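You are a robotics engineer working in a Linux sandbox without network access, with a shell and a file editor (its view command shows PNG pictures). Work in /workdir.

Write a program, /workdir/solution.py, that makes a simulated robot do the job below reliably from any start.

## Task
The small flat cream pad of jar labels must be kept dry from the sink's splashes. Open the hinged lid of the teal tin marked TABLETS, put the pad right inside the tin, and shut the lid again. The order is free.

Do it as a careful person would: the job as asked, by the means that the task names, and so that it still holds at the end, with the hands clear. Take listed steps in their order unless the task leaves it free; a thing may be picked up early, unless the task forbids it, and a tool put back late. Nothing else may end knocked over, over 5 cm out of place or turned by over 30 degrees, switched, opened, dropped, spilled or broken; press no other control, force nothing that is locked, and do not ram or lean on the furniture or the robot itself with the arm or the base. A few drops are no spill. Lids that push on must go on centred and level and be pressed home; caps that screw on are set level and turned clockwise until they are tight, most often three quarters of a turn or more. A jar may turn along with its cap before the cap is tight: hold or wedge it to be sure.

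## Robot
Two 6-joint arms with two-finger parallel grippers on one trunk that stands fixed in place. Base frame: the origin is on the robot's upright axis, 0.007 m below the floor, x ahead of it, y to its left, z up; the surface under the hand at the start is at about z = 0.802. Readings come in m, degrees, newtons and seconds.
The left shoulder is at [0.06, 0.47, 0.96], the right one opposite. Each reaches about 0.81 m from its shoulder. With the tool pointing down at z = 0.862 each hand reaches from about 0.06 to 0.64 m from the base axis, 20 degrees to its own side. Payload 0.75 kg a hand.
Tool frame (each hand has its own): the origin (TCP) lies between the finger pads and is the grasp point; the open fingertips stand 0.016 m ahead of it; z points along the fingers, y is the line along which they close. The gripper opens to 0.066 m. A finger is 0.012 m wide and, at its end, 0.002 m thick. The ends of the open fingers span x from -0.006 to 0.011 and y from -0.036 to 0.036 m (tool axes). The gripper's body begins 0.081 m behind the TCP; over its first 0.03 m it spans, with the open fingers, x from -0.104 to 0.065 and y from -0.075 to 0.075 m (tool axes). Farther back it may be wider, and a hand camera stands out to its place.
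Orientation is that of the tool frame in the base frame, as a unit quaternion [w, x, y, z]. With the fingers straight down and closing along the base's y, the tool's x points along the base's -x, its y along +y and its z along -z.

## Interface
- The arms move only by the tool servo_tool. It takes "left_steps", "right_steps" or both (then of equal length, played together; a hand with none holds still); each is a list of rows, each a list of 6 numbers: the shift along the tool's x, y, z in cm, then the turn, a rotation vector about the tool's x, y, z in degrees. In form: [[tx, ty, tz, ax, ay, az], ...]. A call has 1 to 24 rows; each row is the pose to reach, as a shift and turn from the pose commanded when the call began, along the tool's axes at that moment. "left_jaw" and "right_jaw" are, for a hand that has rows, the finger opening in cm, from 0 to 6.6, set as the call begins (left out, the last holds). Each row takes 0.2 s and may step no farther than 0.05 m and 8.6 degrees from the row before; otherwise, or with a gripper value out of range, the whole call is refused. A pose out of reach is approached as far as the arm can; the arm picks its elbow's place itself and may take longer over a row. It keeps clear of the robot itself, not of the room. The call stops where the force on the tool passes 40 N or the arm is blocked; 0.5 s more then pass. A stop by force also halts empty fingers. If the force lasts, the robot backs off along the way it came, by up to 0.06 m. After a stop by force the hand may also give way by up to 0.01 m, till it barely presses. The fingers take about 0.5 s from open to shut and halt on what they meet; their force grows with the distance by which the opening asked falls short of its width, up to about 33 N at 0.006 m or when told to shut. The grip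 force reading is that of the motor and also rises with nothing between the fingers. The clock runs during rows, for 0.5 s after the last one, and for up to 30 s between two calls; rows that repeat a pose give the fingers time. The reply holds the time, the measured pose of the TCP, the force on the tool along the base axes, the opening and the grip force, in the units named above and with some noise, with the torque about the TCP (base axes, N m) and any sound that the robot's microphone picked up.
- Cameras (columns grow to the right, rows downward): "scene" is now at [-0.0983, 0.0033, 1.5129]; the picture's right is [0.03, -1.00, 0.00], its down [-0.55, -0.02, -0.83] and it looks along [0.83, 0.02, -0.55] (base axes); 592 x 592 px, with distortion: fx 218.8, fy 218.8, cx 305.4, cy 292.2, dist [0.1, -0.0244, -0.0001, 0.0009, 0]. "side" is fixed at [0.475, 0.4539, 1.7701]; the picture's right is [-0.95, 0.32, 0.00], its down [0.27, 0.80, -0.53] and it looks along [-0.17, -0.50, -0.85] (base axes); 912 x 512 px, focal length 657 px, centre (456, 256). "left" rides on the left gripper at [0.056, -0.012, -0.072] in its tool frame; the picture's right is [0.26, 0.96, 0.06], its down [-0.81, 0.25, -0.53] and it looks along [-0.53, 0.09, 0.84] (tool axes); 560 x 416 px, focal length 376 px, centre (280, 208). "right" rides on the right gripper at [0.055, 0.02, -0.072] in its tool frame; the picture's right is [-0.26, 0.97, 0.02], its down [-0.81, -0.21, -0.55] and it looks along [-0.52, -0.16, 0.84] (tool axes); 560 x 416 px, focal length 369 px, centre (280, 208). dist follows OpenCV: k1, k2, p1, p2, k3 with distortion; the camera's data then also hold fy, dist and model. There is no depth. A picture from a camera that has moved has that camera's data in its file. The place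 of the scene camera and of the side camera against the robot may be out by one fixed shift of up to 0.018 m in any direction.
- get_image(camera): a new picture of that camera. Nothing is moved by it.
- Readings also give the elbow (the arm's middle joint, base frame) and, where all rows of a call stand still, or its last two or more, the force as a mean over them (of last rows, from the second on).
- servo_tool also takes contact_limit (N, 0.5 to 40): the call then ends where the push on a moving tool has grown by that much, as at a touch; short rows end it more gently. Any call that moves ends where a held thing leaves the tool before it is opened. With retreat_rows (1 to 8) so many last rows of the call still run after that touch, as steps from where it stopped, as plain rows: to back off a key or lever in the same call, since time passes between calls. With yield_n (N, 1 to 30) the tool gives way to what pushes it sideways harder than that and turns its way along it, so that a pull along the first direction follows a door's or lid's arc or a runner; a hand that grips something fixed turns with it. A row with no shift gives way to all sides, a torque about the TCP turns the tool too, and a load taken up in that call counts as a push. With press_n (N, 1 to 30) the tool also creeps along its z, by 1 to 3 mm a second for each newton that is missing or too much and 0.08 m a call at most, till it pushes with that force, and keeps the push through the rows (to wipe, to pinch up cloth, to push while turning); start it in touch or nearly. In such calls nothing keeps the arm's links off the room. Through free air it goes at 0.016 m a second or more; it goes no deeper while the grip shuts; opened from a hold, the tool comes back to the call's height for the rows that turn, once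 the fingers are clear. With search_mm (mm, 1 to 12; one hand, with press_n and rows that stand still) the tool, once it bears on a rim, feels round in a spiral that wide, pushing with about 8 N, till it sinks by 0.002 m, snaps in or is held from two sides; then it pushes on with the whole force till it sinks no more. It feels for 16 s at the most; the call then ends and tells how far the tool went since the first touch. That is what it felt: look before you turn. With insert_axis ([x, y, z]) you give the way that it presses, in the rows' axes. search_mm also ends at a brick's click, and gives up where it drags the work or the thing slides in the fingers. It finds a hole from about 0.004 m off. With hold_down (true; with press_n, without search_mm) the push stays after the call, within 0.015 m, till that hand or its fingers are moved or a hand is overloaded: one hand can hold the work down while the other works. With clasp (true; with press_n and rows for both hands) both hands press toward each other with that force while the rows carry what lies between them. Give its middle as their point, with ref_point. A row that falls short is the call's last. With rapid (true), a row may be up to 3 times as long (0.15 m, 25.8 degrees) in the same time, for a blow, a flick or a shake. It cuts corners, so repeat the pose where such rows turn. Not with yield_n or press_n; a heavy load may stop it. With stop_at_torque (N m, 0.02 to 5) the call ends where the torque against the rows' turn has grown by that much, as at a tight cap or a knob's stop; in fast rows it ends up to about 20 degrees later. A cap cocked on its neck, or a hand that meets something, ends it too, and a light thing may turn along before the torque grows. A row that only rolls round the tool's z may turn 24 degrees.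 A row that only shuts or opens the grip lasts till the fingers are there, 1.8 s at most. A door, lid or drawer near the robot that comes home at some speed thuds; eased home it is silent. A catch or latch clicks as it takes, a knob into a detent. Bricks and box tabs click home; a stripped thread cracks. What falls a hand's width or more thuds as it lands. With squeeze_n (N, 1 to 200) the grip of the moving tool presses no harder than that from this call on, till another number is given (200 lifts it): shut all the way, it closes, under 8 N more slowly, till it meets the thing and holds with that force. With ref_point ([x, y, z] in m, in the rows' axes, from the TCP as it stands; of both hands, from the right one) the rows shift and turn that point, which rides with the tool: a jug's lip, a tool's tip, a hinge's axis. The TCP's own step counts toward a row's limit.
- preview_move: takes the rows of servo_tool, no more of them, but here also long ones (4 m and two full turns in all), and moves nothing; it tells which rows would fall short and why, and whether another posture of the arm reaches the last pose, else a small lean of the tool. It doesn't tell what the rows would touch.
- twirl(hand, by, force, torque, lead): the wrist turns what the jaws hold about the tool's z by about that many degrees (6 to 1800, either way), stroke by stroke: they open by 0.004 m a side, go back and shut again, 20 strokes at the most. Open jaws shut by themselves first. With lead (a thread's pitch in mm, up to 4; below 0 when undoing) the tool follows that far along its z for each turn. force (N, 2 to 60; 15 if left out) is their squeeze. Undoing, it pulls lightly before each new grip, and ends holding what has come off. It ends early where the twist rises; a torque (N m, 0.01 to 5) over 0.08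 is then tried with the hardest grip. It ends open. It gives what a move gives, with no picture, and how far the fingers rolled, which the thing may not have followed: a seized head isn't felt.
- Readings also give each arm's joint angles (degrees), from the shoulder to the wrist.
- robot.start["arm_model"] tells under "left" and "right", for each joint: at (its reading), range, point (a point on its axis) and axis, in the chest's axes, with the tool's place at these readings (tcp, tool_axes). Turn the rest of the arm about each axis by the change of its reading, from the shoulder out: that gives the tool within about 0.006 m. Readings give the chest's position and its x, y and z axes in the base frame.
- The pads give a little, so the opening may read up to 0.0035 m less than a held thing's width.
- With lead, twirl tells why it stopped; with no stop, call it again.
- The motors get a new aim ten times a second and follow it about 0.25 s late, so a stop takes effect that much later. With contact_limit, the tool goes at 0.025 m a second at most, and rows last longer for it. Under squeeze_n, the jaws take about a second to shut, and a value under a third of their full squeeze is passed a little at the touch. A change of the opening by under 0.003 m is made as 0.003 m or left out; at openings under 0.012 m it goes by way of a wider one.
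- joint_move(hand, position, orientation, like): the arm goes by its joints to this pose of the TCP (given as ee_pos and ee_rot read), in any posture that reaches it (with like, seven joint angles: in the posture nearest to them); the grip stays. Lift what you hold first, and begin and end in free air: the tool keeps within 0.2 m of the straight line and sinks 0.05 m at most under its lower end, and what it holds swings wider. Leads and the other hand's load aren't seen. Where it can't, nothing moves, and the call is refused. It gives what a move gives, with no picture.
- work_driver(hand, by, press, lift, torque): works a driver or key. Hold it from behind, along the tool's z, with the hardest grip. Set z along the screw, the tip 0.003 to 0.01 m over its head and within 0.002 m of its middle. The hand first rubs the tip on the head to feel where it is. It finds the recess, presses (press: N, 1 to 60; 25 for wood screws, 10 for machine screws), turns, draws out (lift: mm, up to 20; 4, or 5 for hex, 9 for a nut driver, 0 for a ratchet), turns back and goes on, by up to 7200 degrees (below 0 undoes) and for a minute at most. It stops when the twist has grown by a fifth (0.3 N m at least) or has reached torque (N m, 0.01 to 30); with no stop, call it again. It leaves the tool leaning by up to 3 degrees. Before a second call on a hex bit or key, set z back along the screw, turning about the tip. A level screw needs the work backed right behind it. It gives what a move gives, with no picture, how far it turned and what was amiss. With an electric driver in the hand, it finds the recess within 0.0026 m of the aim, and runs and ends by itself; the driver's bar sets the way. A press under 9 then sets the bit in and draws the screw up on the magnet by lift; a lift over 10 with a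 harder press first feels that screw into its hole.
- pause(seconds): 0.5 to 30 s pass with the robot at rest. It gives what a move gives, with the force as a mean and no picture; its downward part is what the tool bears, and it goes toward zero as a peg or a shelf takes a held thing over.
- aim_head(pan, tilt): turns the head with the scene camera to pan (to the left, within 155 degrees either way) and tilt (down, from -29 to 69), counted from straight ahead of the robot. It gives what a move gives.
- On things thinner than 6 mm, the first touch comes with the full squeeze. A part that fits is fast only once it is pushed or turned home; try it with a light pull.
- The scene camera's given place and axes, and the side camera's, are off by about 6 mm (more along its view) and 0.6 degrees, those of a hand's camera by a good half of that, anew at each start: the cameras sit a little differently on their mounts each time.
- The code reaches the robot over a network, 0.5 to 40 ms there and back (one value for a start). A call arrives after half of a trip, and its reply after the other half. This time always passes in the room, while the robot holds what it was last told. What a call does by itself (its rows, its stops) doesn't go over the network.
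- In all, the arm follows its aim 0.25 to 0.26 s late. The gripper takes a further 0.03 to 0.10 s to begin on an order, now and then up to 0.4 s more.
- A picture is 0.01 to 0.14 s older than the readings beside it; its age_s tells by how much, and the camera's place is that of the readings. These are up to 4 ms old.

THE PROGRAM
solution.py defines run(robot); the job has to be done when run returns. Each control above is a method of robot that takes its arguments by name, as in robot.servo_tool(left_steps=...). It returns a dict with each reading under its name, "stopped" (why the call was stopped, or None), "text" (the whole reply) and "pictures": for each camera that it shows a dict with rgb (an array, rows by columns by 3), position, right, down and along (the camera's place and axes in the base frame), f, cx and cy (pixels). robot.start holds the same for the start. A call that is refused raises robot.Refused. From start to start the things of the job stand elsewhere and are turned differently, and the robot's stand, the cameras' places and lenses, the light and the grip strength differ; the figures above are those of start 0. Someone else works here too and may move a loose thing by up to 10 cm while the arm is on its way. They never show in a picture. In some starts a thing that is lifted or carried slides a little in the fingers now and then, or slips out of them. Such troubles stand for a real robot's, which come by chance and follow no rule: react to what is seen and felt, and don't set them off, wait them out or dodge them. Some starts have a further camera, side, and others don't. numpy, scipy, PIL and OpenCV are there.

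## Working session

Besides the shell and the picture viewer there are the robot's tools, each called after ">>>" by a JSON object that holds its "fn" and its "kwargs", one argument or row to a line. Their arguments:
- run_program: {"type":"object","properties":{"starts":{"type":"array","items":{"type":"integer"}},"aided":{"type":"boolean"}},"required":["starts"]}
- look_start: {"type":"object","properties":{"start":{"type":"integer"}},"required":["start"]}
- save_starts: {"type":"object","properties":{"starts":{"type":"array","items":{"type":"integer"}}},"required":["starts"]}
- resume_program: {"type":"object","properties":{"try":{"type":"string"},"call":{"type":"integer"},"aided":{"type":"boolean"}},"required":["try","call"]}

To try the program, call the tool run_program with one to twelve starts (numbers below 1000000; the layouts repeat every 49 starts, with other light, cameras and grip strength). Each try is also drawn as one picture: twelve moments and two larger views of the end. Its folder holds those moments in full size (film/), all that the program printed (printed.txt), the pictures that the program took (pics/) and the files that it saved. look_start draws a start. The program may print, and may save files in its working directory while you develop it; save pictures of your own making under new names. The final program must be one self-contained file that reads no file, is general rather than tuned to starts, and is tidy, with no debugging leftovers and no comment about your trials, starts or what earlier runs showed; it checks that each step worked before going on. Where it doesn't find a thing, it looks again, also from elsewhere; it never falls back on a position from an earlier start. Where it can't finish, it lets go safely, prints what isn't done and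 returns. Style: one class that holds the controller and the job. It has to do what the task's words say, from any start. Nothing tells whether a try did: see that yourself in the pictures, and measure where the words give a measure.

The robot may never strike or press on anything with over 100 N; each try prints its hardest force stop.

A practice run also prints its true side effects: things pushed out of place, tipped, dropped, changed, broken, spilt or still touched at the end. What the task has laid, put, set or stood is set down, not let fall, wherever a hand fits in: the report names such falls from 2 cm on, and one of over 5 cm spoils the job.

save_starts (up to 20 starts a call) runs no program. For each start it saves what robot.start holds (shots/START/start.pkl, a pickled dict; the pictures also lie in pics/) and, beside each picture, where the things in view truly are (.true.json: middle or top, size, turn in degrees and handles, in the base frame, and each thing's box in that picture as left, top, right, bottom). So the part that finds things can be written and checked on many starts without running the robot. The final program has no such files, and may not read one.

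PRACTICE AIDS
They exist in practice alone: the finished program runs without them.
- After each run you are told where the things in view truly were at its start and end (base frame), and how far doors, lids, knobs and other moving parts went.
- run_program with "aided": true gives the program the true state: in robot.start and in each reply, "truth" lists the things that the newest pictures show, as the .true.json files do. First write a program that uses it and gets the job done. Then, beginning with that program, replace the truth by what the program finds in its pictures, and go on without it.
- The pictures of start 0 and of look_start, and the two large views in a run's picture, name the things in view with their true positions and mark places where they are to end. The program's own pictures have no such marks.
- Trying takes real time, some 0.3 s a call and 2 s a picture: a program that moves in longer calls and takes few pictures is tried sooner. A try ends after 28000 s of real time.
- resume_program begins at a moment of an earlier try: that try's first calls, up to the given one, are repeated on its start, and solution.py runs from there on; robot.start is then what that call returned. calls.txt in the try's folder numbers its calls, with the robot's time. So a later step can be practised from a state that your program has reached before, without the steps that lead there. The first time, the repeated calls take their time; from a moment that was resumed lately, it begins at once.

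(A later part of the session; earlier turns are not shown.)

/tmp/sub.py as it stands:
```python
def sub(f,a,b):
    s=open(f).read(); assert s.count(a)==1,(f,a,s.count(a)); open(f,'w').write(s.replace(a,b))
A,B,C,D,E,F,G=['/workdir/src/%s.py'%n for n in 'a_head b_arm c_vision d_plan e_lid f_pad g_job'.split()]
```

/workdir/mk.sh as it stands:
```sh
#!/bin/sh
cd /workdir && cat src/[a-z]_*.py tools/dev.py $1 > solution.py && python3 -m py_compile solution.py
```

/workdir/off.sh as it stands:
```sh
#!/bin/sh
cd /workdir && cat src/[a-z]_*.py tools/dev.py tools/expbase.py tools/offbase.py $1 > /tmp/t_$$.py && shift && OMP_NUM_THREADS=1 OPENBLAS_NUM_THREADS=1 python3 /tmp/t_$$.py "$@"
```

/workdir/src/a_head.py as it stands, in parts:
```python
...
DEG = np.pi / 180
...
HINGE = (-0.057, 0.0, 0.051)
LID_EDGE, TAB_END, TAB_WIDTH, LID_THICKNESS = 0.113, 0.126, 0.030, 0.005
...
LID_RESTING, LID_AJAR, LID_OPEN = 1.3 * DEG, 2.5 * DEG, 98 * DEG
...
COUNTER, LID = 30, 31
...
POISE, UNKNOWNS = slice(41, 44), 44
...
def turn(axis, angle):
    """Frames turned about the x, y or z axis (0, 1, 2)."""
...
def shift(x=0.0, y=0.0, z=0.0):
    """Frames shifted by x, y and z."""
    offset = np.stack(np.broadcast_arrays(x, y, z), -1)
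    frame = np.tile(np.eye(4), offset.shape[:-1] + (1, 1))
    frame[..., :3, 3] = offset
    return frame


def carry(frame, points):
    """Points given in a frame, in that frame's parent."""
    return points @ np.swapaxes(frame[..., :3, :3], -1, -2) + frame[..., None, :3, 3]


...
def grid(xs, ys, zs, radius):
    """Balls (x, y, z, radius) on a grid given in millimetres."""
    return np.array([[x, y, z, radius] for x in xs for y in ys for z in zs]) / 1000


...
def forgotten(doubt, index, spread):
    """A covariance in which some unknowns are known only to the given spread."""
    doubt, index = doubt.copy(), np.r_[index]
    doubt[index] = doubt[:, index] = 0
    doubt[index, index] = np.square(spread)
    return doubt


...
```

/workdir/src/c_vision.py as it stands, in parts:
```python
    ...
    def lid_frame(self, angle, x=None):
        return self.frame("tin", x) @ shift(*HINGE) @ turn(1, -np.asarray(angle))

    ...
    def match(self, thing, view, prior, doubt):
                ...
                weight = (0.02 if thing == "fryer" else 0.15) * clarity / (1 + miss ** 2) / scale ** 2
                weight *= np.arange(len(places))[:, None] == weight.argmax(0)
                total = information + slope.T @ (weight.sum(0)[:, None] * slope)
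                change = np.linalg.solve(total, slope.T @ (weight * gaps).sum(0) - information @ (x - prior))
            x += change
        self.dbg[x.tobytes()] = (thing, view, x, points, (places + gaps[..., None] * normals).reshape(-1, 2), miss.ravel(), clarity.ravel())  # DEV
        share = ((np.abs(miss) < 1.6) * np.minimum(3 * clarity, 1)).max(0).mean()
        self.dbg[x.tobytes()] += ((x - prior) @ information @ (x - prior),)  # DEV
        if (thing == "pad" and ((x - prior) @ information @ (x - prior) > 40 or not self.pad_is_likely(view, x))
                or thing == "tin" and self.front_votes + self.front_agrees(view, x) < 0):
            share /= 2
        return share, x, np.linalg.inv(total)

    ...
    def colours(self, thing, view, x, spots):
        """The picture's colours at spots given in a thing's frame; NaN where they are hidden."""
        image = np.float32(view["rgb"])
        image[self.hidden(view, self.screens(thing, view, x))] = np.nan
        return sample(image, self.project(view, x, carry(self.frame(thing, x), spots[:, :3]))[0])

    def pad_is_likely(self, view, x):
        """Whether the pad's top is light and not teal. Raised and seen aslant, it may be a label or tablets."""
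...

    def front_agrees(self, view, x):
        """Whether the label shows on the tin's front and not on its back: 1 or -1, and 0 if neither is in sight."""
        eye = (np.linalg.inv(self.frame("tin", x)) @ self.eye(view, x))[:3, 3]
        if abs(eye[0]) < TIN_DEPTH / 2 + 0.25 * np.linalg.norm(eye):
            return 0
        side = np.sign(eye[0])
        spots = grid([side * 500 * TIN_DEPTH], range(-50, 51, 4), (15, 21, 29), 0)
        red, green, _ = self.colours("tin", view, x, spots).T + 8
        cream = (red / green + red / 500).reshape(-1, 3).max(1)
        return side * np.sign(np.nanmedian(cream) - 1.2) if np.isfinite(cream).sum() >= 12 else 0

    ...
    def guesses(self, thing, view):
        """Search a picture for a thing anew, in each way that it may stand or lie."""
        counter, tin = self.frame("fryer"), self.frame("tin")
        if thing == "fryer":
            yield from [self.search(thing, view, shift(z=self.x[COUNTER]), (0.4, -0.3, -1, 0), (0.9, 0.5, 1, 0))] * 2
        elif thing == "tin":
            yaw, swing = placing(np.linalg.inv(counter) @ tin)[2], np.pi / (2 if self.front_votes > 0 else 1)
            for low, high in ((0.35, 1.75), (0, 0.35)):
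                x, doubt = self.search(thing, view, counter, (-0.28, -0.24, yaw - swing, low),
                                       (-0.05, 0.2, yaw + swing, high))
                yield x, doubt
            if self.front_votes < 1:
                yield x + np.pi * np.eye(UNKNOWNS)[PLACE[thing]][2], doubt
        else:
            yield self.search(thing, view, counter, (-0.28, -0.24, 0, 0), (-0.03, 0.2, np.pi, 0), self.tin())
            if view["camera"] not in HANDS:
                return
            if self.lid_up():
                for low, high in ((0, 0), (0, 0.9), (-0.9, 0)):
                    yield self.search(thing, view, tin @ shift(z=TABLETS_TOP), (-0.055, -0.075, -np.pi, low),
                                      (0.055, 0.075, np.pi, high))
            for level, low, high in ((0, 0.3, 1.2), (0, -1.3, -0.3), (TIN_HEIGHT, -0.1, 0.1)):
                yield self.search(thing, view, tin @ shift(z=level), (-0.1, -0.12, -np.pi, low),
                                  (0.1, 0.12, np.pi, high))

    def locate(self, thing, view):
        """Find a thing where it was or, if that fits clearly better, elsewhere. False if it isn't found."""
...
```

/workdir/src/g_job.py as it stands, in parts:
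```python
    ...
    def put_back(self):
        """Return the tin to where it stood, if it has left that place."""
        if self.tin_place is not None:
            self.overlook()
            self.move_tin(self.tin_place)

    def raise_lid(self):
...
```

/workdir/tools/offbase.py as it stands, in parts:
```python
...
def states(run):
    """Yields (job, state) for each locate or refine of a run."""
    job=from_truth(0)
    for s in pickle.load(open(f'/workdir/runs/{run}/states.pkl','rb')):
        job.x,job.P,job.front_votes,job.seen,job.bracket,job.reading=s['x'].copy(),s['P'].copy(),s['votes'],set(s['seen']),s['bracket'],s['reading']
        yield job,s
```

```bash
cd /workdir && sleep 20; ls /tmp/lf*.pkl; cat > /tmp/lg2.py <<'EOF'
import pickle,numpy as np
D=pickle.load(open('/tmp/lf0.pkl','rb'))+pickle.load(open('/tmp/lf1.pkl','rb'))
def m1(c):
    r,g,b=c.T; return np.mean(r>0.85*g)
def m2(c):
    r,g,b=c.T; return np.mean((r>b)&(r>40))
def m3(c):
    r,g,b=c.T; return np.mean((r>0.95*b)&(r>np.percentile(r,20)+25))
for m in (m1,m2,m3):
  print(m.__name__)
  for cam in ('scene','hand'):
    for tag in ('true','false'):
        v=np.array([m(d[6]) for d in D if (d[2]=='scene')==(cam=='scene') and d[4]==tag and len(d[6])>100 and d[5]>.3])
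        print(cam,tag,len(v),np.round(np.percentile(v,[0,2,10,50,90,98,99.5,100]),2))
for d in D:
    if len(d[6])>100 and d[5]>.3 and (d[4]=='true')==(m2(d[6])>.06): print(d[:5],round(d[5],2),len(d[6]),round(m1(d[6]),2),round(m2(d[6]),2),round(m3(d[6]),2))
EOF
python3 /tmp/lg2.py | head -90
```

```text
/tmp/lf0.pkl
/tmp/lf1.pkl
m1
scene true 146 [0.   0.   0.   0.   0.   0.73 0.77 0.78]
scene false 29 [0.09 0.2  0.31 0.44 0.52 0.58 0.59 0.6 ]
hand true 1389 [0.   0.   0.   0.   0.02 0.16 0.45 0.99]
hand false 300 [0.   0.   0.22 0.42 0.67 0.75 0.79 0.83]
m2
scene true 146 [0.   0.   0.   0.   0.   0.33 0.42 0.42]
scene false 29 [0.11 0.19 0.29 0.43 0.49 0.54 0.55 0.55]
hand true 1389 [0.   0.   0.   0.   0.16 0.77 0.96 1.  ]
hand false 300 [0.   0.   0.19 0.38 0.6  0.67 0.7  0.71]
m3
scene true 146 [0. 0. 0. 0. 0. 0. 0. 0.]
scene false 29 [0.09 0.18 0.28 0.4  0.43 0.46 0.47 0.47]
hand true 1389 [0.   0.   0.   0.   0.05 0.26 0.4  0.6 ]
hand false 300 [0.   0.   0.2  0.37 0.58 0.65 0.67 0.68]
('057_start2', 85, 'right', 'locate', 'true') 0.43 330 0.03 0.09 0.0
('057_start2', 129, 'left', 'refine', 'true') 0.74 180 0.05 0.12 0.17
('057_start2', 148, 'left', 'refine', 'true') 0.78 107 0.08 0.13 0.17
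('057_start2', 150, 'right', 'refine', 'true') 0.45 308 0.25 0.21 0.13
('057_start42', 67, 'right', 'locate', 'true') 0.48 330 0.0 0.16 0.0
('057_start42', 69, 'right', 'refine', 'true') 0.39 249 0.0 0.35 0.0
('057_start42', 84, 'right', 'refine', 'true') 0.4 236 0.0 0.15 0.0
('057_start42', 103, 'right', 'locate', 'true') 0.34 330 0.0 0.28 0.0
('057_start42', 106, 'right', 'locate', 'true') 0.46 330 0.0 0.17 0.0
('057_start42', 114, 'right', 'refine', 'true') 0.47 279 0.0 0.11 0.0
('057_start42', 129, 'right', 'locate', 'true') 0.38 330 0.0 0.38 0.0
('057_start42', 135, 'right', 'refine', 'true') 0.35 297 0.03 0.51 0.0
('057_start42', 154, 'right', 'locate', 'true') 0.4 330 0.0 0.21 0.17
('057_start42', 158, 'right', 'refine', 'true') 0.39 278 0.0 0.08 0.0
('057_start42', 177, 'right', 'locate', 'true') 0.43 330 0.0 0.08 0.0
('057_start42', 181, 'right', 'refine', 'true') 0.4 300 0.0 0.21 0.0
('057_start42', 211, 'left', 'locate', 'true') 0.39 330 0.0 0.23 0.26
('058_start101', 118, 'right', 'locate', 'true') 0.47 330 0.07 0.15 0.3
('058_start103', 19, 'right', 'refine', 'true') 0.72 263 0.02 0.08 0.0
('058_start103', 53, 'scene', 'locate', 'true') 0.39 330 0.68 0.32 0.0
('058_start103', 55, 'right', 'locate', 'false') 0.68 330 0.0 0.0 0.0
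('058_start103', 106, 'scene', 'locate', 'true') 0.39 330 0.74 0.32 0.0
('058_start103', 108, 'right', 'locate', 'false') 0.67 330 0.0 0.0 0.0
('058_start103', 156, 'scene', 'locate', 'true') 0.39 330 0.73 0.42 0.0
('058_start103', 158, 'right', 'locate', 'false') 0.67 330 0.0 0.0 0.0
('058_start103', 191, 'scene', 'locate', 'true') 0.38 330 0.76 0.4 0.0
('058_start103', 193, 'right', 'locate', 'false') 0.67 330 0.0 0.0 0.0
('058_start103', 226, 'scene', 'locate', 'true') 0.38 330 0.78 0.42 0.0
('058_start103', 228, 'right', 'locate', 'false') 0.68 330 0.0 0.0 0.0
('058_start103', 276, 'left', 'refine', 'true') 0.44 330 0.0 0.14 0.0
('058_start105', 14, 'right', 'locate', 'true') 0.68 330 0.02 0.85 0.05
('058_start105', 21, 'right', 'refine', 'true') 0.58 130 0.0 1.0 0.0
('058_start105', 48, 'left', 'refine', 'true') 0.45 104 0.0 0.33 0.0
('058_start105', 50, 'left', 'locate', 'true') 0.61 330 0.0 0.64 0.0
('058_start105', 56, 'left', 'refine', 'true') 0.53 257 0.0 0.59 0.59
('058_start105', 58, 'right', 'refine', 'true') 0.37 299 0.65 1.0 0.0
('058_start105', 75, 'left', 'locate', 'true') 0.56 313 0.04 0.19 0.01
('058_start105', 79, 'right', 'locate', 'true') 0.55 330 0.22 0.92 0.24
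('058_start105', 81, 'left', 'refine', 'true') 0.52 157 0.0 0.24 0.01
('058_start105', 93, 'left', 'locate', 'true') 0.58 330 0.0 0.07 0.0
('058_start105', 97, 'right', 'locate', 'true') 0.37 330 0.37 0.99 0.37
('058_start105', 152, 'right', 'locate', 'true') 0.49 330 0.02 0.97 0.02
('058_start105', 157, 'right', 'refine', 'true') 0.51 319 0.01 0.91 0.01
('058_start105', 172, 'right', 'locate', 'true') 0.62 330 0.01 0.88 0.01
('058_start105', 178, 'right', 'refine', 'true') 0.58 325 0.03 0.66 0.4
('058_start105', 192, 'right', 'refine', 'true') 0.94 152 0.19 0.97 0.12
('058_start108', 104, 'right', 'locate', 'true') 0.42 330 0.01 0.21 0.02
('058_start108', 139, 'right', 'locate', 'true') 0.32 330 0.65 0.91 0.2
('058_start108', 163, 'left', 'locate', 'true') 0.61 330 0.0 0.12 0.02
('058_start108', 180, 'right', 'locate', 'true') 0.38 330 0.09 0.08 0.0
('058_start108', 182, 'left', 'refine', 'true') 0.51 326 0.0 0.15 0.24
('058_start108', 184, 'right', 'refine', 'true') 0.35 119 0.0 0.09 0.0
('058_start108', 200, 'left', 'refine', 'true') 0.33 240 0.12 0.41 0.48
('058_start108', 248, 'right', 'locate', 'true') 0.52 330 0.02 0.18 0.21
('058_start110', 56, 'right', 'locate', 'true') 0.51 330 0.0 0.06 0.0
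('058_start110', 60, 'right', 'refine', 'true') 0.49 320 0.01 0.11 0.0
('058_start110', 151, 'right', 'locate', 'true') 0.36 330 0.0 0.41 0.0
('058_start110', 154, 'right', 'locate', 'true') 0.5 330 0.0 0.1 0.0
('058_start110', 161, 'right', 'refine', 'true') 0.44 201 0.0 0.24 0.0
('058_start110', 177, 'right', 'locate', 'true') 0.66 323 0.09 0.14 0.12
('058_start110', 182, 'right', 'refine', 'true') 0.68 101 0.0 0.7 0.0
('058_start110', 198, 'right', 'locate', 'true') 0.61 324 0.0 0.1 0.11
('058_start110', 202, 'right', 'refine', 'true') 0.6 265 0.0 0.07 0.0
('058_start110', 214, 'left', 'locate', 'true') 0.68 330 0.01 0.08 0.1
('058_start110', 216, 'left', 'locate', 'true') 0.74 330 0.05 0.1 0.13
('058_start110', 285, 'right', 'locate', 'true') 0.53 330 0.0 0.12 0.12
('058_start110', 289, 'right', 'refine', 'true') 0.5 313 0.17 0.32 0.36
('058_start160', 209, 'left', 'locate', 'true') 0.35 330 0.0 0.34 0.0
('059_start114', 15, 'left', 'locate', 'true') 0.42 330 0.0 0.21 0.13
('059_start114', 52, 'left', 'locate', 'true') 0.44 330 0.0 0.11 0.0
('059_start114', 152, 'right', 'refine', 'true') 0.42 283 0.0 0.13 0.0
('059_start114', 215, 'right', 'locate', 'true') 0.47 330 0.28 0.38 0.36
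('059_start114', 241, 'right', 'locate', 'true') 0.47 329 0.12 0.23 0.25
('059_start114', 293, 'left', 'locate', 'true') 0.38 330 0.0 0.44 0.0
('059_start118', 78, 'right', 'refine', 'true') 0.4 280 0.05 0.14 0.0Traceback (most recent call last):
  File "/tmp/lg2.py", line 16, in <module>
    if len(d[6])>100 and d[5]>.3 and (d[4]=='true')==(m2(d[6])>.06): print(d[:5],round(d[5],2),len(d[6]),round(m1(d[6]),2),round(m2(d[6]),2),round(m3(d[6]),2))
                                                                     ~~~~~^^^^^^^^^^^^^^^^^^^^^^^^^^^^^^^^^^^^^^^^^^^^^^^^^^^^^^^^^^^^^^^^^^^^^^^^^^^^^^^^^^^^^
BrokenPipeError: [Errno 32] Broken pipe
```

```bash
cd /workdir && cat > /tmp/lg2.py <<'EOF'
import pickle,numpy as np
D=pickle.load(open('/tmp/lf0.pkl','rb'))+pickle.load(open('/tmp/lf1.pkl','rb'))
def mk(t):
    def m(c):
        r=np.log(c[:,0]+20)
        if len(r)==330: return np.mean(np.abs(np.diff(r.reshape(15,22)))>t)
        return max(0,np.mean(np.abs(np.diff(r))>t)-.03)
    return m
for t in (.2,.3,.45):
  m=mk(t); print(t)
  for cam in ('scene','hand'):
    for tag in ('true','false'):
        v=np.array([m(d[6]) for d in D if (d[2]=='scene')==(cam=='scene') and d[4]==tag and len(d[6])>100 and d[5]>.3])
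        print(cam,tag,len(v),np.round(np.percentile(v,[0,2,5,10,50,90,98,99.5,100]),2))
m=mk(.3)
for d in D:
    if len(d[6])>100 and d[5]>.3 and (d[4]=='true')==(m(d[6])>.07): print(d[:5],round(d[5],2),len(d[6]),round(m(d[6]),2))
EOF
python3 /tmp/lg2.py | head -70
```

```text
0.2
scene true 146 [0. 0. 0. 0. 0. 0. 0. 0. 0.]
scene false 29 [0.14 0.16 0.18 0.19 0.32 0.34 0.4  0.42 0.43]
hand true 1389 [0.   0.   0.   0.   0.   0.02 0.05 0.1  0.13]
hand false 300 [0.   0.   0.   0.2  0.31 0.42 0.5  0.51 0.52]
0.3
scene true 146 [0. 0. 0. 0. 0. 0. 0. 0. 0.]
scene false 29 [0.13 0.13 0.13 0.14 0.24 0.28 0.3  0.31 0.31]
hand true 1389 [0.   0.   0.   0.   0.   0.   0.02 0.04 0.08]
hand false 300 [0.   0.   0.   0.14 0.24 0.32 0.35 0.37 0.37]
0.45
scene true 146 [0. 0. 0. 0. 0. 0. 0. 0. 0.]
scene false 29 [0.08 0.08 0.08 0.09 0.15 0.2  0.22 0.22 0.22]
hand true 1389 [0.   0.   0.   0.   0.   0.   0.01 0.02 0.07]
hand false 300 [0.   0.   0.   0.1  0.17 0.24 0.28 0.3  0.31]
('058_start103', 55, 'right', 'locate', 'false') 0.68 330 0.0
('058_start103', 108, 'right', 'locate', 'false') 0.67 330 0.0
('058_start103', 158, 'right', 'locate', 'false') 0.67 330 0.0
('058_start103', 193, 'right', 'locate', 'false') 0.67 330 0.0
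('058_start103', 228, 'right', 'locate', 'false') 0.68 330 0.0
('058_start103', 295, 'right', 'refine', 'true') 0.77 195 0.08
('058_start104', 199, 'left', 'locate', 'false') 0.8 329 0.06
('058_start104', 201, 'left', 'refine', 'false') 0.64 246 0.01
('058_start106', 257, 'right', 'locate', 'false') 0.73 330 0.0
('063_start126', 221, 'right', 'locate', 'false') 0.72 330 0.0
('063_start126', 234, 'right', 'locate', 'false') 0.74 330 0.0
('063_start126', 247, 'right', 'locate', 'false') 0.74 330 0.0
('063_start126', 260, 'right', 'locate', 'false') 0.74 330 0.0
('063_start126', 273, 'right', 'locate', 'false') 0.75 330 0.0
('063_start126', 286, 'right', 'locate', 'false') 0.74 330 0.0
('063_start126', 299, 'right', 'locate', 'false') 0.73 330 0.0
('063_start126', 312, 'right', 'locate', 'false') 0.73 330 0.0
('063_start126', 325, 'right', 'locate', 'false') 0.72 330 0.0
('063_start126', 338, 'right', 'locate', 'false') 0.72 330 0.0
```

```bash
cd /workdir && python3 - <<'EOF'
exec(open('/tmp/sub.py').read())
sub(C,'''        if (thing == "pad" and ((x - prior) @ information @ (x - prior) > 40 or not self.pad_is_likely(view, x))
                or thing == "tin" and self.front_votes + self.front_agrees(view, x) < 0):
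            share /= 2
''','''        if (thing == "pad" and ((x - prior) @ information @ (x - prior) > 40 or not self.pad_is_likely(view, x))
                or thing == "tin" and (self.front_votes + self.front_agrees(view, x) < 0 or self.lidless(view, x))):
            share /= 2
''')
sub(C,'''    def front_agrees(self, view, x):''','''    def lidless(self, view, x):
        """Whether tablets show in place of the lid's plain top; the open tin may have the outline of the shut one."""
        eye = (np.linalg.inv(self.lid_frame(x[LID], x) @ shift(LID_EDGE / 2)) @ self.eye(view, x))[:3, 3]
        spots = carry(shift(*HINGE) @ turn(1, -x[LID]), grid(range(12, 102, 6), range(-63, 64, 6), (3,), 0)[:, :3])
        jumps = np.abs(np.diff(np.log(self.colours("tin", view, x, spots)[:, 0] + 20).reshape(15, -1)))
        return eye[2] > 0.3 * np.linalg.norm(eye) and (jumps > 0.3).sum() > max(20, 0.1 * np.isfinite(jumps).sum())

    def front_agrees(self, view, x):''')
sub(C,'''            for low, high in ((0.35, 1.75), (0, 0.35)):
''','''            if self.tin_place is not None:
                yield np.where(np.arange(UNKNOWNS) == LID, LID_OPEN, self.x), forgotten(self.P, LID, 0.1)
            for low, high in ((0.35, 1.75), (0, 0.35)):
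''')
EOF
cat > /tmp/a.py <<'EOF'
for job,s in states('063_start126'):
    if s['thing']=='tin' and s['how']=='locate' and 205<=s['n']<280:
        job.tin_place=1; l=job.x[LID]/DEG
        print(s['n'],s['view']['camera'],job.locate('tin',s['view']),'%.0f -> %.0f'%(l,job.x[LID]/DEG),job.last)
EOF
./off.sh /tmp/a.py; ./mk.sh
```

```text
205 left True 101 -> 101 0 tin/left [0.99] at 0.482 -0.025 68 z0 0.915 lid 100.6 rel [-3.  2. -4.] S1
212 scene True 101 -> 101 0 tin/scene [0.76, 0.46, 0.45] at 0.482 -0.025 68 z0 0.915 lid 99.1 S0
214 left True -3 -> 101 0 tin/left [0.88, 0.31, 0.27] at 0.481 -0.025 68 z0 0.915 lid 101.2 rel [1. 1. 0.] S0
218 left True -1 -> 101 0 tin/left [0.95, 0.38, 0.21] at 0.482 -0.028 67 z0 0.915 lid 100.9 rel [-3. -5. -1.] S4
221 right True -1 -> 99 0 tin/right [0.67, 0.65, 0.3] at 0.482 -0.028 68 z0 0.915 lid 98.7 rel [-4. -3. -0.] S1
225 scene True -1 -> 97 0 tin/scene [0.76, 0.41, 0.45] at 0.482 -0.026 68 z0 0.915 lid 96.7 S1
227 left True -1 -> 99 0 tin/left [0.86, 0.31, 0.35] at 0.480 -0.025 68 z0 0.915 lid 99.4 rel [-1. -3. -6.] S1
231 left True -1 -> 99 0 tin/left [0.91, 0.17, 0.37] at 0.482 -0.027 67 z0 0.915 lid 98.8 rel [-4. -4. -1.] S4
234 right True -1 -> 98 0 tin/right [0.69, 0.66, 0.3] at 0.481 -0.027 67 z0 0.915 lid 97.9 rel [-7. -1.  2.] S2
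238 scene True -1 -> 95 0 tin/scene [0.74, 0.41, 0.43] at 0.482 -0.027 68 z0 0.915 lid 94.9 S1
240 left True -1 -> 98 0 tin/left [0.86, 0.31, 0.36] at 0.480 -0.026 68 z0 0.915 lid 97.9 rel [-0. -3. -6.] S1
244 left True -1 -> 97 0 tin/left [0.88, 0.33, 0.36] at 0.481 -0.028 67 z0 0.915 lid 97.1 rel [-4. -5. -1.] S4
247 right True -1 -> 98 0 tin/right [0.7, 0.72, 0.26] at 0.481 -0.025 68 z0 0.915 lid 98.1 rel [-5.  0. -2.] S2
251 scene True -1 -> 95 0 tin/scene [0.73, 0.37, 0.43] at 0.482 -0.027 68 z0 0.915 lid 95.2 S1
253 left True -1 -> 97 0 tin/left [0.83, 0.32, 0.35] at 0.480 -0.027 68 z0 0.915 lid 96.9 rel [ 2. -3. -6.] S1
257 left True -1 -> 97 0 tin/left [0.89, 0.36, 0.37] at 0.480 -0.028 67 z0 0.915 lid 97.2 rel [-3. -5. -1.] S4
260 right True -1 -> 98 0 tin/right [0.66, 0.64, 0.27] at 0.480 -0.029 67 z0 0.915 lid 97.7 rel [-6. -1. -1.] S1
264 scene True 98 -> 97 0 tin/scene [0.7, 0.4, 0.42] at 0.481 -0.026 67 z0 0.915 lid 94.8 S0
266 left True -3 -> 96 0 tin/left [0.83, 0.22, 0.32] at 0.481 -0.026 69 z0 0.915 lid 96.5 rel [ 3.  0. -5.] S1
270 left True -1 -> 97 0 tin/left [0.86, 0.61, 0.36] at 0.481 -0.028 67 z0 0.915 lid 96.7 rel [-3. -5. -1.] S4
273 right True -1 -> 96 0 tin/right [0.68, 0.73, 0.27] at 0.492 -0.026 64 z0 0.915 lid 96.5 rel [-5. -2.  3.] S8
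277 scene True 96 -> 96 0 tin/scene [0.7, 0.37, 0.42] at 0.481 -0.027 67 z0 0.915 lid 94.8 S0
279 left True -4 -> 98 0 tin/left [0.86, 0.1, 0.32] at 0.480 -0.026 68 z0 0.915 lid 97.6 rel [ 1. -1. -5.] S0
```

>>> {"fn": "run_program", "kwargs": {
  "starts": [126,138,139,141,142,143,144,145,146,136,159,140],
  "aided": true
}}

```text
start 126: the program ran to its end; ended at 413 s after 261 calls; force stops 0; side effects: none; picture: runs/064_start126/film.png
truly, at the start (base frame, m): tablets tin lid middle [0.488, -0.032, 0.968], turned to -0.0 degrees (shut 0.0, open 100.0); pad of jar labels middle [0.476, 0.164, 0.917], turned 168.0 degrees; tablets tin middle [0.488, -0.033, 0.939], turned 161.0 degrees; left fryer dial middle [0.649, 0.195, 1.162], turned to 0.0 degrees (shut 0.0, open 240.0); right fryer dial middle [0.649, 0.02, 1.162], turned to 0.0 degrees (shut 0.0, open 240.0)
truly, at the end (base frame, m): tablets tin lid middle [0.484, -0.031, 0.968], turned to -0.0 degrees (shut 0.0, open 100.0); pad of jar labels middle [0.471, -0.026, 0.936], turned 127.0 degrees; tablets tin middle [0.484, -0.031, 0.939], turned 158.0 degrees
truly, parts that move: tablets tin lid turns from 0 (shut) to 100 (open) degrees: -0 at the start, -0 to 99.5 on the way, -0 at the end; left fryer dial turns from 0 (shut) to 240 (open) degrees: 0 at the start, 0 to 0 on the way, 0 at the end; right fryer dial turns from 0 (shut) to 240 (open) degrees: 0 at the start, 0 to 0 on the way, 0 at the end; right fryer drawer slides from 0 (shut) to 200 (open) mm: 0 at the start, 0 to 0 on the way, 0 at the end; left fryer drawer slides from 0 (shut) to 200 (open) mm: 0 at the start, 0 to 0 on the way, 0 at the end; dishwasher door turns from 0 (shut) to 88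 (open) degrees: -0 at the start, -0 to -0 on the way, -0 at the end

start 138: the program ran to its end; ended at 184 s after 93 calls; force stops 0; side effects: none; picture: runs/064_start138/film.png
truly, at the start (base frame, m): tablets tin lid middle [0.519, -0.073, 0.972], turned to 11.9 degrees (shut 0.0, open 100.0); pad of jar labels middle [0.448, 0.148, 0.909], turned -22.0 degrees; tablets tin middle [0.518, -0.073, 0.931], turned -85.0 degrees; dishwasher tablet middle [0.491, -0.029, 0.918], turned 10.0 degrees; left fryer dial middle [0.664, 0.184, 1.154], turned to 0.0 degrees (shut 0.0, open 240.0); right fryer dial middle [0.658, 0.01, 1.154], turned to 0.0 degrees (shut 0.0, open 240.0)
truly, at the end (base frame, m): tablets tin lid middle [0.516, -0.08, 0.96], turned to -0.0 degrees (shut 0.0, open 100.0); pad of jar labels middle [0.517, -0.062, 0.928], turned -55.0 degrees; tablets tin middle [0.517, -0.08, 0.931], turned -82.0 degrees
truly, parts that move: tablets tin lid turns from 0 (shut) to 100 (open) degrees: 11.9 at the start, 0 to 95.5 on the way, -0 at the end; left fryer dial turns from 0 (shut) to 240 (open) degrees: 0 at the start, 0 to 0 on the way, 0 at the end; right fryer dial turns from 0 (shut) to 240 (open) degrees: 0 at the start, 0 to 0 on the way, 0 at the end; right fryer drawer slides from 0 (shut) to 200 (open) mm: 0 at the start, 0 to 0 on the way, 0 at the end; left fryer drawer slides from 0 (shut) to 200 (open) mm: 0 at the start, 0 to 0 on the way, 0 at the end; dishwasher door turns from 0 (shut) to 88 (open) degrees: -0 at the start, -0 to -0 on the way, -0 at the end

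start 139: the program ran to its end; ended at 172 s after 86 calls; force stops 0; side effects: none; picture: runs/064_start139/film.png
truly, at the start (base frame, m): tablets tin lid middle [0.447, -0.012, 0.969], turned to 10.5 degrees (shut 0.0, open 100.0); pad of jar labels middle [0.5, 0.103, 0.908], turned 151.0 degrees; tablets tin middle [0.448, -0.012, 0.93], turned 168.0 degrees; dishwasher tablet middle [0.407, 0.023, 0.916], turned -101.0 degrees; right fryer dial middle [0.611, 0.061, 1.152], turned to 0.0 degrees (shut 0.0, open 240.0); left fryer dial middle [0.611, 0.236, 1.152], turned to 0.0 degrees (shut 0.0, open 240.0); dishwasher tablet middle [0.498, 0.001, 0.916], turned -97.0 degrees
truly, at the end (base frame, m): tablets tin lid middle [0.447, -0.012, 0.958], turned to -0.0 degrees (shut 0.0, open 100.0); pad of jar labels middle [0.435, -0.011, 0.927], turned 138.0 degrees; tablets tin middle [0.447, -0.013, 0.93], turned 169.0 degrees; left fryer dial middle [0.611, 0.236, 1.152], turned to 0.0 degrees (shut 0.0, open 240.0)
truly, parts that move: tablets tin lid turns from 0 (shut) to 100 (open) degrees: 10.5 at the start, -0 to 100 on the way, -0 at the end; right fryer dial turns from 0 (shut) to 240 (open) degrees: 0 at the start, 0 to 0 on the way, 0 at the end; left fryer dial turns from 0 (shut) to 240 (open) degrees: 0 at the start, 0 to 0 on the way, 0 at the end; right fryer drawer slides from 0 (shut) to 200 (open) mm: 0 at the start, 0 to 0 on the way, 0 at the end; left fryer drawer slides from 0 (shut) to 200 (open) mm: 0 at the start, 0 to 0 on the way, 0 at the end; dishwasher door turns from 0 (shut) to 88 (open) degrees: -0 at the start, -0 to -0 on the way, -0 at the end

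start 141: the program ran to its end; ended at 305 s after 165 calls; force stops 0; side effects: none; picture: runs/064_start141/film.png
truly, at the start (base frame, m): tablets tin lid middle [0.413, -0.042, 0.954], turned to 0.0 degrees (shut 0.0, open 100.0); pad of jar labels middle [0.422, 0.123, 0.904], turned -107.0 degrees; tablets tin middle [0.414, -0.042, 0.926], turned -47.0 degrees; right fryer dial middle [0.618, -0.009, 1.148], turned to 0.0 degrees (shut 0.0, open 240.0)
truly, at the end (base frame, m): tablets tin lid middle [0.419, -0.042, 0.954], turned to 0.0 degrees (shut 0.0, open 100.0); pad of jar labels middle [0.417, -0.036, 0.923], turned 39.0 degrees; tablets tin middle [0.42, -0.041, 0.926], turned -52.0 degrees
truly, parts that move: tablets tin lid turns from 0 (shut) to 100 (open) degrees: 0 at the start, 0 to 98.9 on the way, 0 at the end; right fryer dial turns from 0 (shut) to 240 (open) degrees: 0 at the start, 0 to 0 on the way, 0 at the end; right fryer drawer slides from 0 (shut) to 200 (open) mm: 0 at the start, 0 to 0 on the way, 0 at the end; left fryer dial turns from 0 (shut) to 240 (open) degrees: 0 at the start, 0 to 0 on the way, 0 at the end; left fryer drawer slides from 0 (shut) to 200 (open) mm: 0 at the start, 0 to 0 on the way, 0 at the end; hot tap turns from 0 (shut) to 80 (open) degrees: 0 at the start, 0 to 0 on the way, 0 at the end; tap spout turns from -40 (shut) to 40 (open) degrees: 35 at the start, 35 to 35 on the way, 35 at the end; dishwasher door turns from 0 (shut) to 88 (open) degrees: -0 at the start, -0 to -0 on the way, -0 at the end

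start 142: the program ran to its end; ended at 324 s after 177 calls; force stops 0; side effects: none; picture: runs/064_start142/film.png
truly, at the start (base frame, m): tablets tin lid middle [0.465, -0.005, 0.959], turned to -0.0 degrees (shut 0.0, open 100.0); pad of jar labels middle [0.415, 0.16, 0.908], turned -62.0 degrees; tablets tin middle [0.466, -0.004, 0.93], turned -25.0 degrees; right fryer dial middle [0.651, 0.088, 1.153], turned to 0.0 degrees (shut 0.0, open 240.0)
truly, at the end (base frame, m): tablets tin lid middle [0.467, -0.003, 0.959], turned to -0.0 degrees (shut 0.0, open 100.0); pad of jar labels middle [0.461, -0.003, 0.927], turned 61.0 degrees; tablets tin middle [0.467, -0.002, 0.93], turned -29.0 degrees; left fryer dial middle [0.654, 0.263, 1.153], turned to 0.0 degrees (shut 0.0, open 240.0)
truly, parts that move: tablets tin lid turns from 0 (shut) to 100 (open) degrees: -0 at the start, -0 to 97.1 on the way, -0 at the end; right fryer dial turns from 0 (shut) to 240 (open) degrees: 0 at the start, 0 to 0 on the way, 0 at the end; left fryer dial turns from 0 (shut) to 240 (open) degrees: 0 at the start, 0 to 0 on the way, 0 at the end; right fryer drawer slides from 0 (shut) to 200 (open) mm: 0 at the start, 0 to 0.3 on the way, 0.3 at the end; left fryer drawer slides from 0 (shut) to 200 (open) mm: 0 at the start, 0 to 0 on the way, 0 at the end; dishwasher door turns from 0 (shut) to 88 (open) degrees: -0 at the start, -0 to -0 on the way, -0 at the end

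start 143: the program ran to its end; ended at 259 s after 118 calls; force stops 0; side effects: none; picture: runs/064_start143/film.png
truly, at the start (base frame, m): tablets tin lid middle [0.477, -0.002, 0.978], turned to 6.1 degrees (shut 0.0, open 100.0); pad of jar labels middle [0.54, 0.207, 0.921], turned 47.0 degrees; tablets tin middle [0.477, -0.002, 0.943], turned -62.0 degrees; dishwasher tablet middle [0.435, 0.028, 0.929], turned 33.0 degrees; dishwasher tablet middle [0.476, 0.053, 0.929], turned 28.0 degrees; dishwasher tablet middle [0.456, -0.014, 0.929], turned 33.0 degrees; right fryer dial middle [0.636, 0.044, 1.165], turned to 0.0 degrees (shut 0.0, open 240.0); dishwasher tablet middle [0.477, -0.055, 0.929], turned 30.0 degrees; left fryer dial middle [0.637, 0.219, 1.165], turned to 0.0 degrees (shut 0.0, open 240.0)
truly, at the end (base frame, m): tablets tin lid middle [0.477, -0.002, 0.972], turned to -0.0 degrees (shut 0.0, open 100.0); pad of jar labels middle [0.481, 0.019, 0.94], turned 117.0 degrees; tablets tin middle [0.477, -0.002, 0.943], turned -62.0 degrees
truly, parts that move: tablets tin lid turns from 0 (shut) to 100 (open) degrees: 6.1 at the start, -0 to 100 on the way, -0 at the end; right fryer dial turns from 0 (shut) to 240 (open) degrees: 0 at the start, 0 to 0 on the way, 0 at the end; left fryer dial turns from 0 (shut) to 240 (open) degrees: 0 at the start, 0 to 0 on the way, 0 at the end; right fryer drawer slides from 0 (shut) to 200 (open) mm: 0 at the start, 0 to 0 on the way, 0 at the end; left fryer drawer slides from 0 (shut) to 200 (open) mm: 0 at the start, 0 to 0 on the way, 0 at the end; dishwasher door turns from 0 (shut) to 88 (open) degrees: -0 at the start, -0 to -0 on the way, -0 at the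 end
Trouble: the pad isn't between the fingers.

start 144: the program ran to its end; ended at 545 s after 331 calls; force stops 0; side effects: none; picture: runs/064_start144/film.png
truly, at the start (base frame, m): tablets tin lid middle [0.472, 0.05, 0.971], turned to -0.0 degrees (shut 0.0, open 100.0); pad of jar labels middle [0.436, 0.262, 0.92], turned 170.0 degrees; tablets tin middle [0.472, 0.049, 0.942], turned -172.0 degrees; right fryer dial middle [0.58, 0.151, 1.165], turned to 0.0 degrees (shut 0.0, open 240.0); left fryer dial middle [0.567, 0.326, 1.165], turned to 0.0 degrees (shut 0.0, open 240.0); washing-up bowl middle [0.543, -0.608, 0.881], turned -88.0 degrees; right fryer drawer middle [0.622, 0.154, 0.994], slid to 0.0 (shut 0.0, open 0.2); left fryer drawer middle [0.609, 0.329, 0.994], slid to 0.0 (shut 0.0, open 0.2)
truly, at the end (base frame, m): tablets tin lid middle [0.466, 0.052, 0.971], turned to -0.0 degrees (shut 0.0, open 100.0); pad of jar labels middle [0.46, 0.05, 0.939], turned 94.0 degrees; tablets tin middle [0.466, 0.051, 0.942], turned -175.0 degrees; left fryer dial middle [0.567, 0.326, 1.165], turned to 0.0 degrees (shut 0.0, open 240.0); left fryer drawer middle [0.609, 0.329, 0.994], slid to 0.0 (shut 0.0, open 0.2); right fryer dial middle [0.58, 0.151, 1.165], turned to 0.0 degrees (shut 0.0, open 240.0)
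truly, parts that move: tablets tin lid turns from 0 (shut) to 100 (open) degrees: -0 at the start, -0 to 96.7 on the way, -0 at the end; right fryer dial turns from 0 (shut) to 240 (open) degrees: 0 at the start, 0 to 0 on the way, 0 at the end; left fryer dial turns from 0 (shut) to 240 (open) degrees: 0 at the start, 0 to 0 on the way, 0 at the end; right fryer drawer slides from 0 (shut) to 200 (open) mm: 0 at the start, 0 to 0 on the way, 0 at the end; left fryer drawer slides from 0 (shut) to 200 (open) mm: 0 at the start, 0 to 0 on the way, 0 at the end; hot tap turns from 0 (shut) to 80 (open) degrees: 0 at the start, 0 to 0 on the way, 0 at the end; tap spout turns from -40 (shut) to 40 (open) degrees: 35 at the start, 35 to 35 on the way, 35 at the end; dishwasher door turns from 0 (shut) to 88 (open) degrees: -0 at the start, -0 to -0 on the way, -0 at the end
Trouble: the pad isn't between the fingers.

start 145: the program ran to its end; ended at 460 s after 279 calls; force stops 0; side effects: none; picture: runs/064_start145/film.png
truly, at the start (base frame, m): tablets tin lid middle [0.452, -0.089, 0.956], turned to -0.0 degrees (shut 0.0, open 100.0); pad of jar labels middle [0.423, 0.13, 0.906], turned -8.0 degrees; tablets tin middle [0.451, -0.089, 0.928], turned 55.0 degrees; left fryer dial middle [0.6, 0.162, 1.15], turned to 0.0 degrees (shut 0.0, open 240.0); right fryer dial middle [0.599, -0.013, 1.15], turned to 0.0 degrees (shut 0.0, open 240.0); left fryer drawer middle [0.642, 0.162, 0.979], slid to 0.0 (shut 0.0, open 0.2); right fryer drawer middle [0.641, -0.013, 0.979], slid to 0.0 (shut 0.0, open 0.2)
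truly, at the end (base frame, m): tablets tin lid middle [0.447, -0.09, 0.956], turned to -0.0 degrees (shut 0.0, open 100.0); pad of jar labels middle [0.447, -0.088, 0.925], turned -152.0 degrees; tablets tin middle [0.446, -0.09, 0.928], turned 58.0 degrees; left fryer dial middle [0.6, 0.162, 1.15], turned to 0.0 degrees (shut 0.0, open 240.0)
truly, parts that move: tablets tin lid turns from 0 (shut) to 100 (open) degrees: -0 at the start, -0 to 99.6 on the way, -0 at the end; left fryer dial turns from 0 (shut) to 240 (open) degrees: 0 at the start, 0 to 0 on the way, 0 at the end; right fryer dial turns from 0 (shut) to 240 (open) degrees: 0 at the start, 0 to 0 on the way, 0 at the end; left fryer drawer slides from 0 (shut) to 200 (open) mm: 0 at the start, 0 to 0 on the way, 0 at the end; right fryer drawer slides from 0 (shut) to 200 (open) mm: 0 at the start, 0 to 0 on the way, 0 at the end; dishwasher door turns from 0 (shut) to 88 (open) degrees: -0 at the start, -0 to -0 on the way, -0 at the end
Trouble: the pad isn't where it was seen.

start 146: the program ran to its end; ended at 382 s after 249 calls; force stops 0; side effects: none; picture: runs/064_start146/film.png
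truly, at the start (base frame, m): tablets tin lid middle [0.383, 0.138, 0.962], turned to -0.0 degrees (shut 0.0, open 100.0); pad of jar labels middle [0.353, 0.354, 0.911], turned -53.0 degrees; tablets tin middle [0.384, 0.138, 0.933], turned -72.0 degrees; left fryer dial middle [0.587, 0.342, 1.156], turned to 0.0 degrees (shut 0.0, open 240.0); right fryer dial middle [0.604, 0.168, 1.156], turned to 0.0 degrees (shut 0.0, open 240.0); left fryer drawer middle [0.629, 0.346, 0.985], slid to 0.0 (shut 0.0, open 0.2)
truly, at the end (base frame, m): tablets tin lid middle [0.385, 0.134, 0.962], turned to -0.0 degrees (shut 0.0, open 100.0); pad of jar labels middle [0.382, 0.143, 0.93], turned 12.0 degrees; tablets tin middle [0.386, 0.134, 0.933], turned -76.0 degrees; left fryer dial middle [0.587, 0.342, 1.156], turned to 0.0 degrees (shut 0.0, open 240.0); left fryer drawer middle [0.629, 0.346, 0.985], slid to 0.0 (shut 0.0, open 0.2)
truly, parts that move: tablets tin lid turns from 0 (shut) to 100 (open) degrees: -0 at the start, -0 to 96.3 on the way, -0 at the end; left fryer dial turns from 0 (shut) to 240 (open) degrees: 0 at the start, 0 to 0 on the way, 0 at the end; right fryer dial turns from 0 (shut) to 240 (open) degrees: 0 at the start, 0 to 0 on the way, 0 at the end; left fryer drawer slides from 0 (shut) to 200 (open) mm: 0 at the start, 0 to 0 on the way, 0 at the end; right fryer drawer slides from 0 (shut) to 200 (open) mm: 0 at the start, 0 to 0 on the way, 0 at the end; dishwasher door turns from 0 (shut) to 88 (open) degrees: -0 at the start, -0 to -0 on the way, -0 at the end

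start 136: the program ran to its end; ended at 247 s after 105 calls; force stops 0; side effects: none; picture: runs/064_start136/film.png
truly, at the start (base frame, m): tablets tin lid middle [0.538, -0.031, 0.98], turned to 14.2 degrees (shut 0.0, open 100.0); pad of jar labels middle [0.433, 0.03, 0.915], turned 55.0 degrees; tablets tin middle [0.537, -0.029, 0.937], turned -139.0 degrees; left fryer dial middle [0.489, 0.254, 1.159], turned to 0.0 degrees (shut 0.0, open 240.0); left fryer drawer middle [0.522, 0.281, 0.988], slid to 0.0 (shut 0.0, open 0.2); air fryer middle [0.649, 0.272, 1.064], turned -51.0 degrees
truly, at the end (base frame, m): tablets tin lid middle [0.536, -0.029, 0.965], turned to -0.0 degrees (shut 0.0, open 100.0); pad of jar labels middle [0.526, -0.033, 0.934], turned 10.0 degrees; tablets tin middle [0.537, -0.029, 0.937], turned -139.0 degrees; left fryer dial middle [0.489, 0.254, 1.159], turned to 0.0 degrees (shut 0.0, open 240.0); left fryer drawer middle [0.522, 0.281, 0.988], slid to 0.0 (shut 0.0, open 0.2); air fryer middle [0.649, 0.272, 1.064], turned -51.0 degrees
truly, parts that move: tablets tin lid turns from 0 (shut) to 100 (open) degrees: 14.2 at the start, -0 to 96.7 on the way, -0 at the end; left fryer dial turns from 0 (shut) to 240 (open) degrees: 0 at the start, 0 to 0 on the way, 0 at the end; left fryer drawer slides from 0 (shut) to 200 (open) mm: 0 at the start, 0 to 0 on the way, 0 at the end; right fryer dial turns from 0 (shut) to 240 (open) degrees: 0 at the start, 0 to 0 on the way, 0 at the end; right fryer drawer slides from 0 (shut) to 200 (open) mm: 0 at the start, 0 to 0 on the way, 0 at the end; dishwasher door turns from 0 (shut) to 88 (open) degrees: -0 at the start, -0 to -0 on the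 way, -0 at the end
Trouble: the pad isn't where it was seen.

start 159: the program ran to its end; ended at 548 s after 367 calls; force stops 0; side effects: none; picture: runs/064_start159/film.png
truly, at the start (base frame, m): tablets tin lid middle [0.463, 0.054, 0.957], turned to 0.0 degrees (shut 0.0, open 100.0); pad of jar labels middle [0.395, 0.199, 0.906], turned -67.0 degrees; tablets tin middle [0.463, 0.053, 0.928], turned -176.0 degrees; left fryer dial middle [0.638, 0.262, 1.15], turned to 0.0 degrees (shut 0.0, open 240.0); right fryer dial middle [0.64, 0.087, 1.15], turned to 0.0 degrees (shut 0.0, open 240.0); left fryer drawer middle [0.68, 0.262, 0.98], slid to 0.0 (shut 0.0, open 0.2); right fryer drawer middle [0.682, 0.087, 0.98], slid to 0.0 (shut 0.0, open 0.2)
truly, at the end (base frame, m): tablets tin lid middle [0.464, 0.049, 0.957], turned to 0.0 degrees (shut 0.0, open 100.0); pad of jar labels middle [0.46, 0.051, 0.925], turned -90.0 degrees; tablets tin middle [0.464, 0.048, 0.928], turned 179.0 degrees; left fryer dial middle [0.638, 0.262, 1.15], turned to 0.0 degrees (shut 0.0, open 240.0)
truly, parts that move: tablets tin lid turns from 0 (shut) to 100 (open) degrees: 0 at the start, 0 to 100 on the way, 0 at the end; left fryer dial turns from 0 (shut) to 240 (open) degrees: 0 at the start, 0 to 0 on the way, 0 at the end; right fryer dial turns from 0 (shut) to 240 (open) degrees: 0 at the start, 0 to 0 on the way, 0 at the end; left fryer drawer slides from 0 (shut) to 200 (open) mm: 0 at the start, 0 to 0 on the way, 0 at the end; right fryer drawer slides from 0 (shut) to 200 (open) mm: 0 at the start, 0 to 0 on the way, 0 at the end; dishwasher door turns from 0 (shut) to 88 (open) degrees: -0 at the start,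 -0 to -0 on the way, -0 at the end
Trouble: the pad isn't between the fingers.
Trouble: the pad isn't between the fingers.
Trouble: the pad wasn't found.

start 140: the program ran to its end; ended at 392 s after 253 calls; force stops 1, the hardest at 40 N; side effects: none; picture: runs/064_start140/film.png
truly, at the start (base frame, m): tablets tin lid middle [0.516, 0.046, 0.955], turned to -0.0 degrees (shut 0.0, open 100.0); pad of jar labels middle [0.54, 0.267, 0.904], turned -117.0 degrees; tablets tin middle [0.516, 0.046, 0.926], turned -66.0 degrees; left fryer dial middle [0.625, 0.279, 1.149], turned to 0.0 degrees (shut 0.0, open 240.0); right fryer dial middle [0.64, 0.105, 1.149], turned to 0.0 degrees (shut 0.0, open 240.0); left fryer drawer middle [0.666, 0.283, 0.978], slid to 0.0 (shut 0.0, open 0.2); right fryer drawer middle [0.682, 0.108, 0.978], slid to -0.0 (shut 0.0, open 0.2)
truly, at the end (base frame, m): tablets tin lid middle [0.508, 0.044, 0.955], turned to -0.0 degrees (shut 0.0, open 100.0); pad of jar labels middle [0.513, 0.052, 0.923], turned -172.0 degrees; tablets tin middle [0.509, 0.045, 0.926], turned -68.0 degrees; left fryer dial middle [0.625, 0.279, 1.149], turned to 0.0 degrees (shut 0.0, open 240.0)
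truly, parts that move: tablets tin lid turns from 0 (shut) to 100 (open) degrees: -0 at the start, -0 to 90.1 on the way, -0 at the end; left fryer dial turns from 0 (shut) to 240 (open) degrees: 0 at the start, 0 to 0 on the way, 0 at the end; right fryer dial turns from 0 (shut) to 240 (open) degrees: 0 at the start, 0 to 0 on the way, 0 at the end; left fryer drawer slides from 0 (shut) to 200 (open) mm: 0 at the start, 0 to 0 on the way, 0 at the end; right fryer drawer slides from 0 (shut) to 200 (open) mm: -0 at the start, -0 to -0 on the way, 0 at the end; dishwasher door turns from 0 (shut) to 88 (open) degrees: -0 at the start, -0 to -0 on the way, -0 at the end
Trouble: no hand can release the catch.
```

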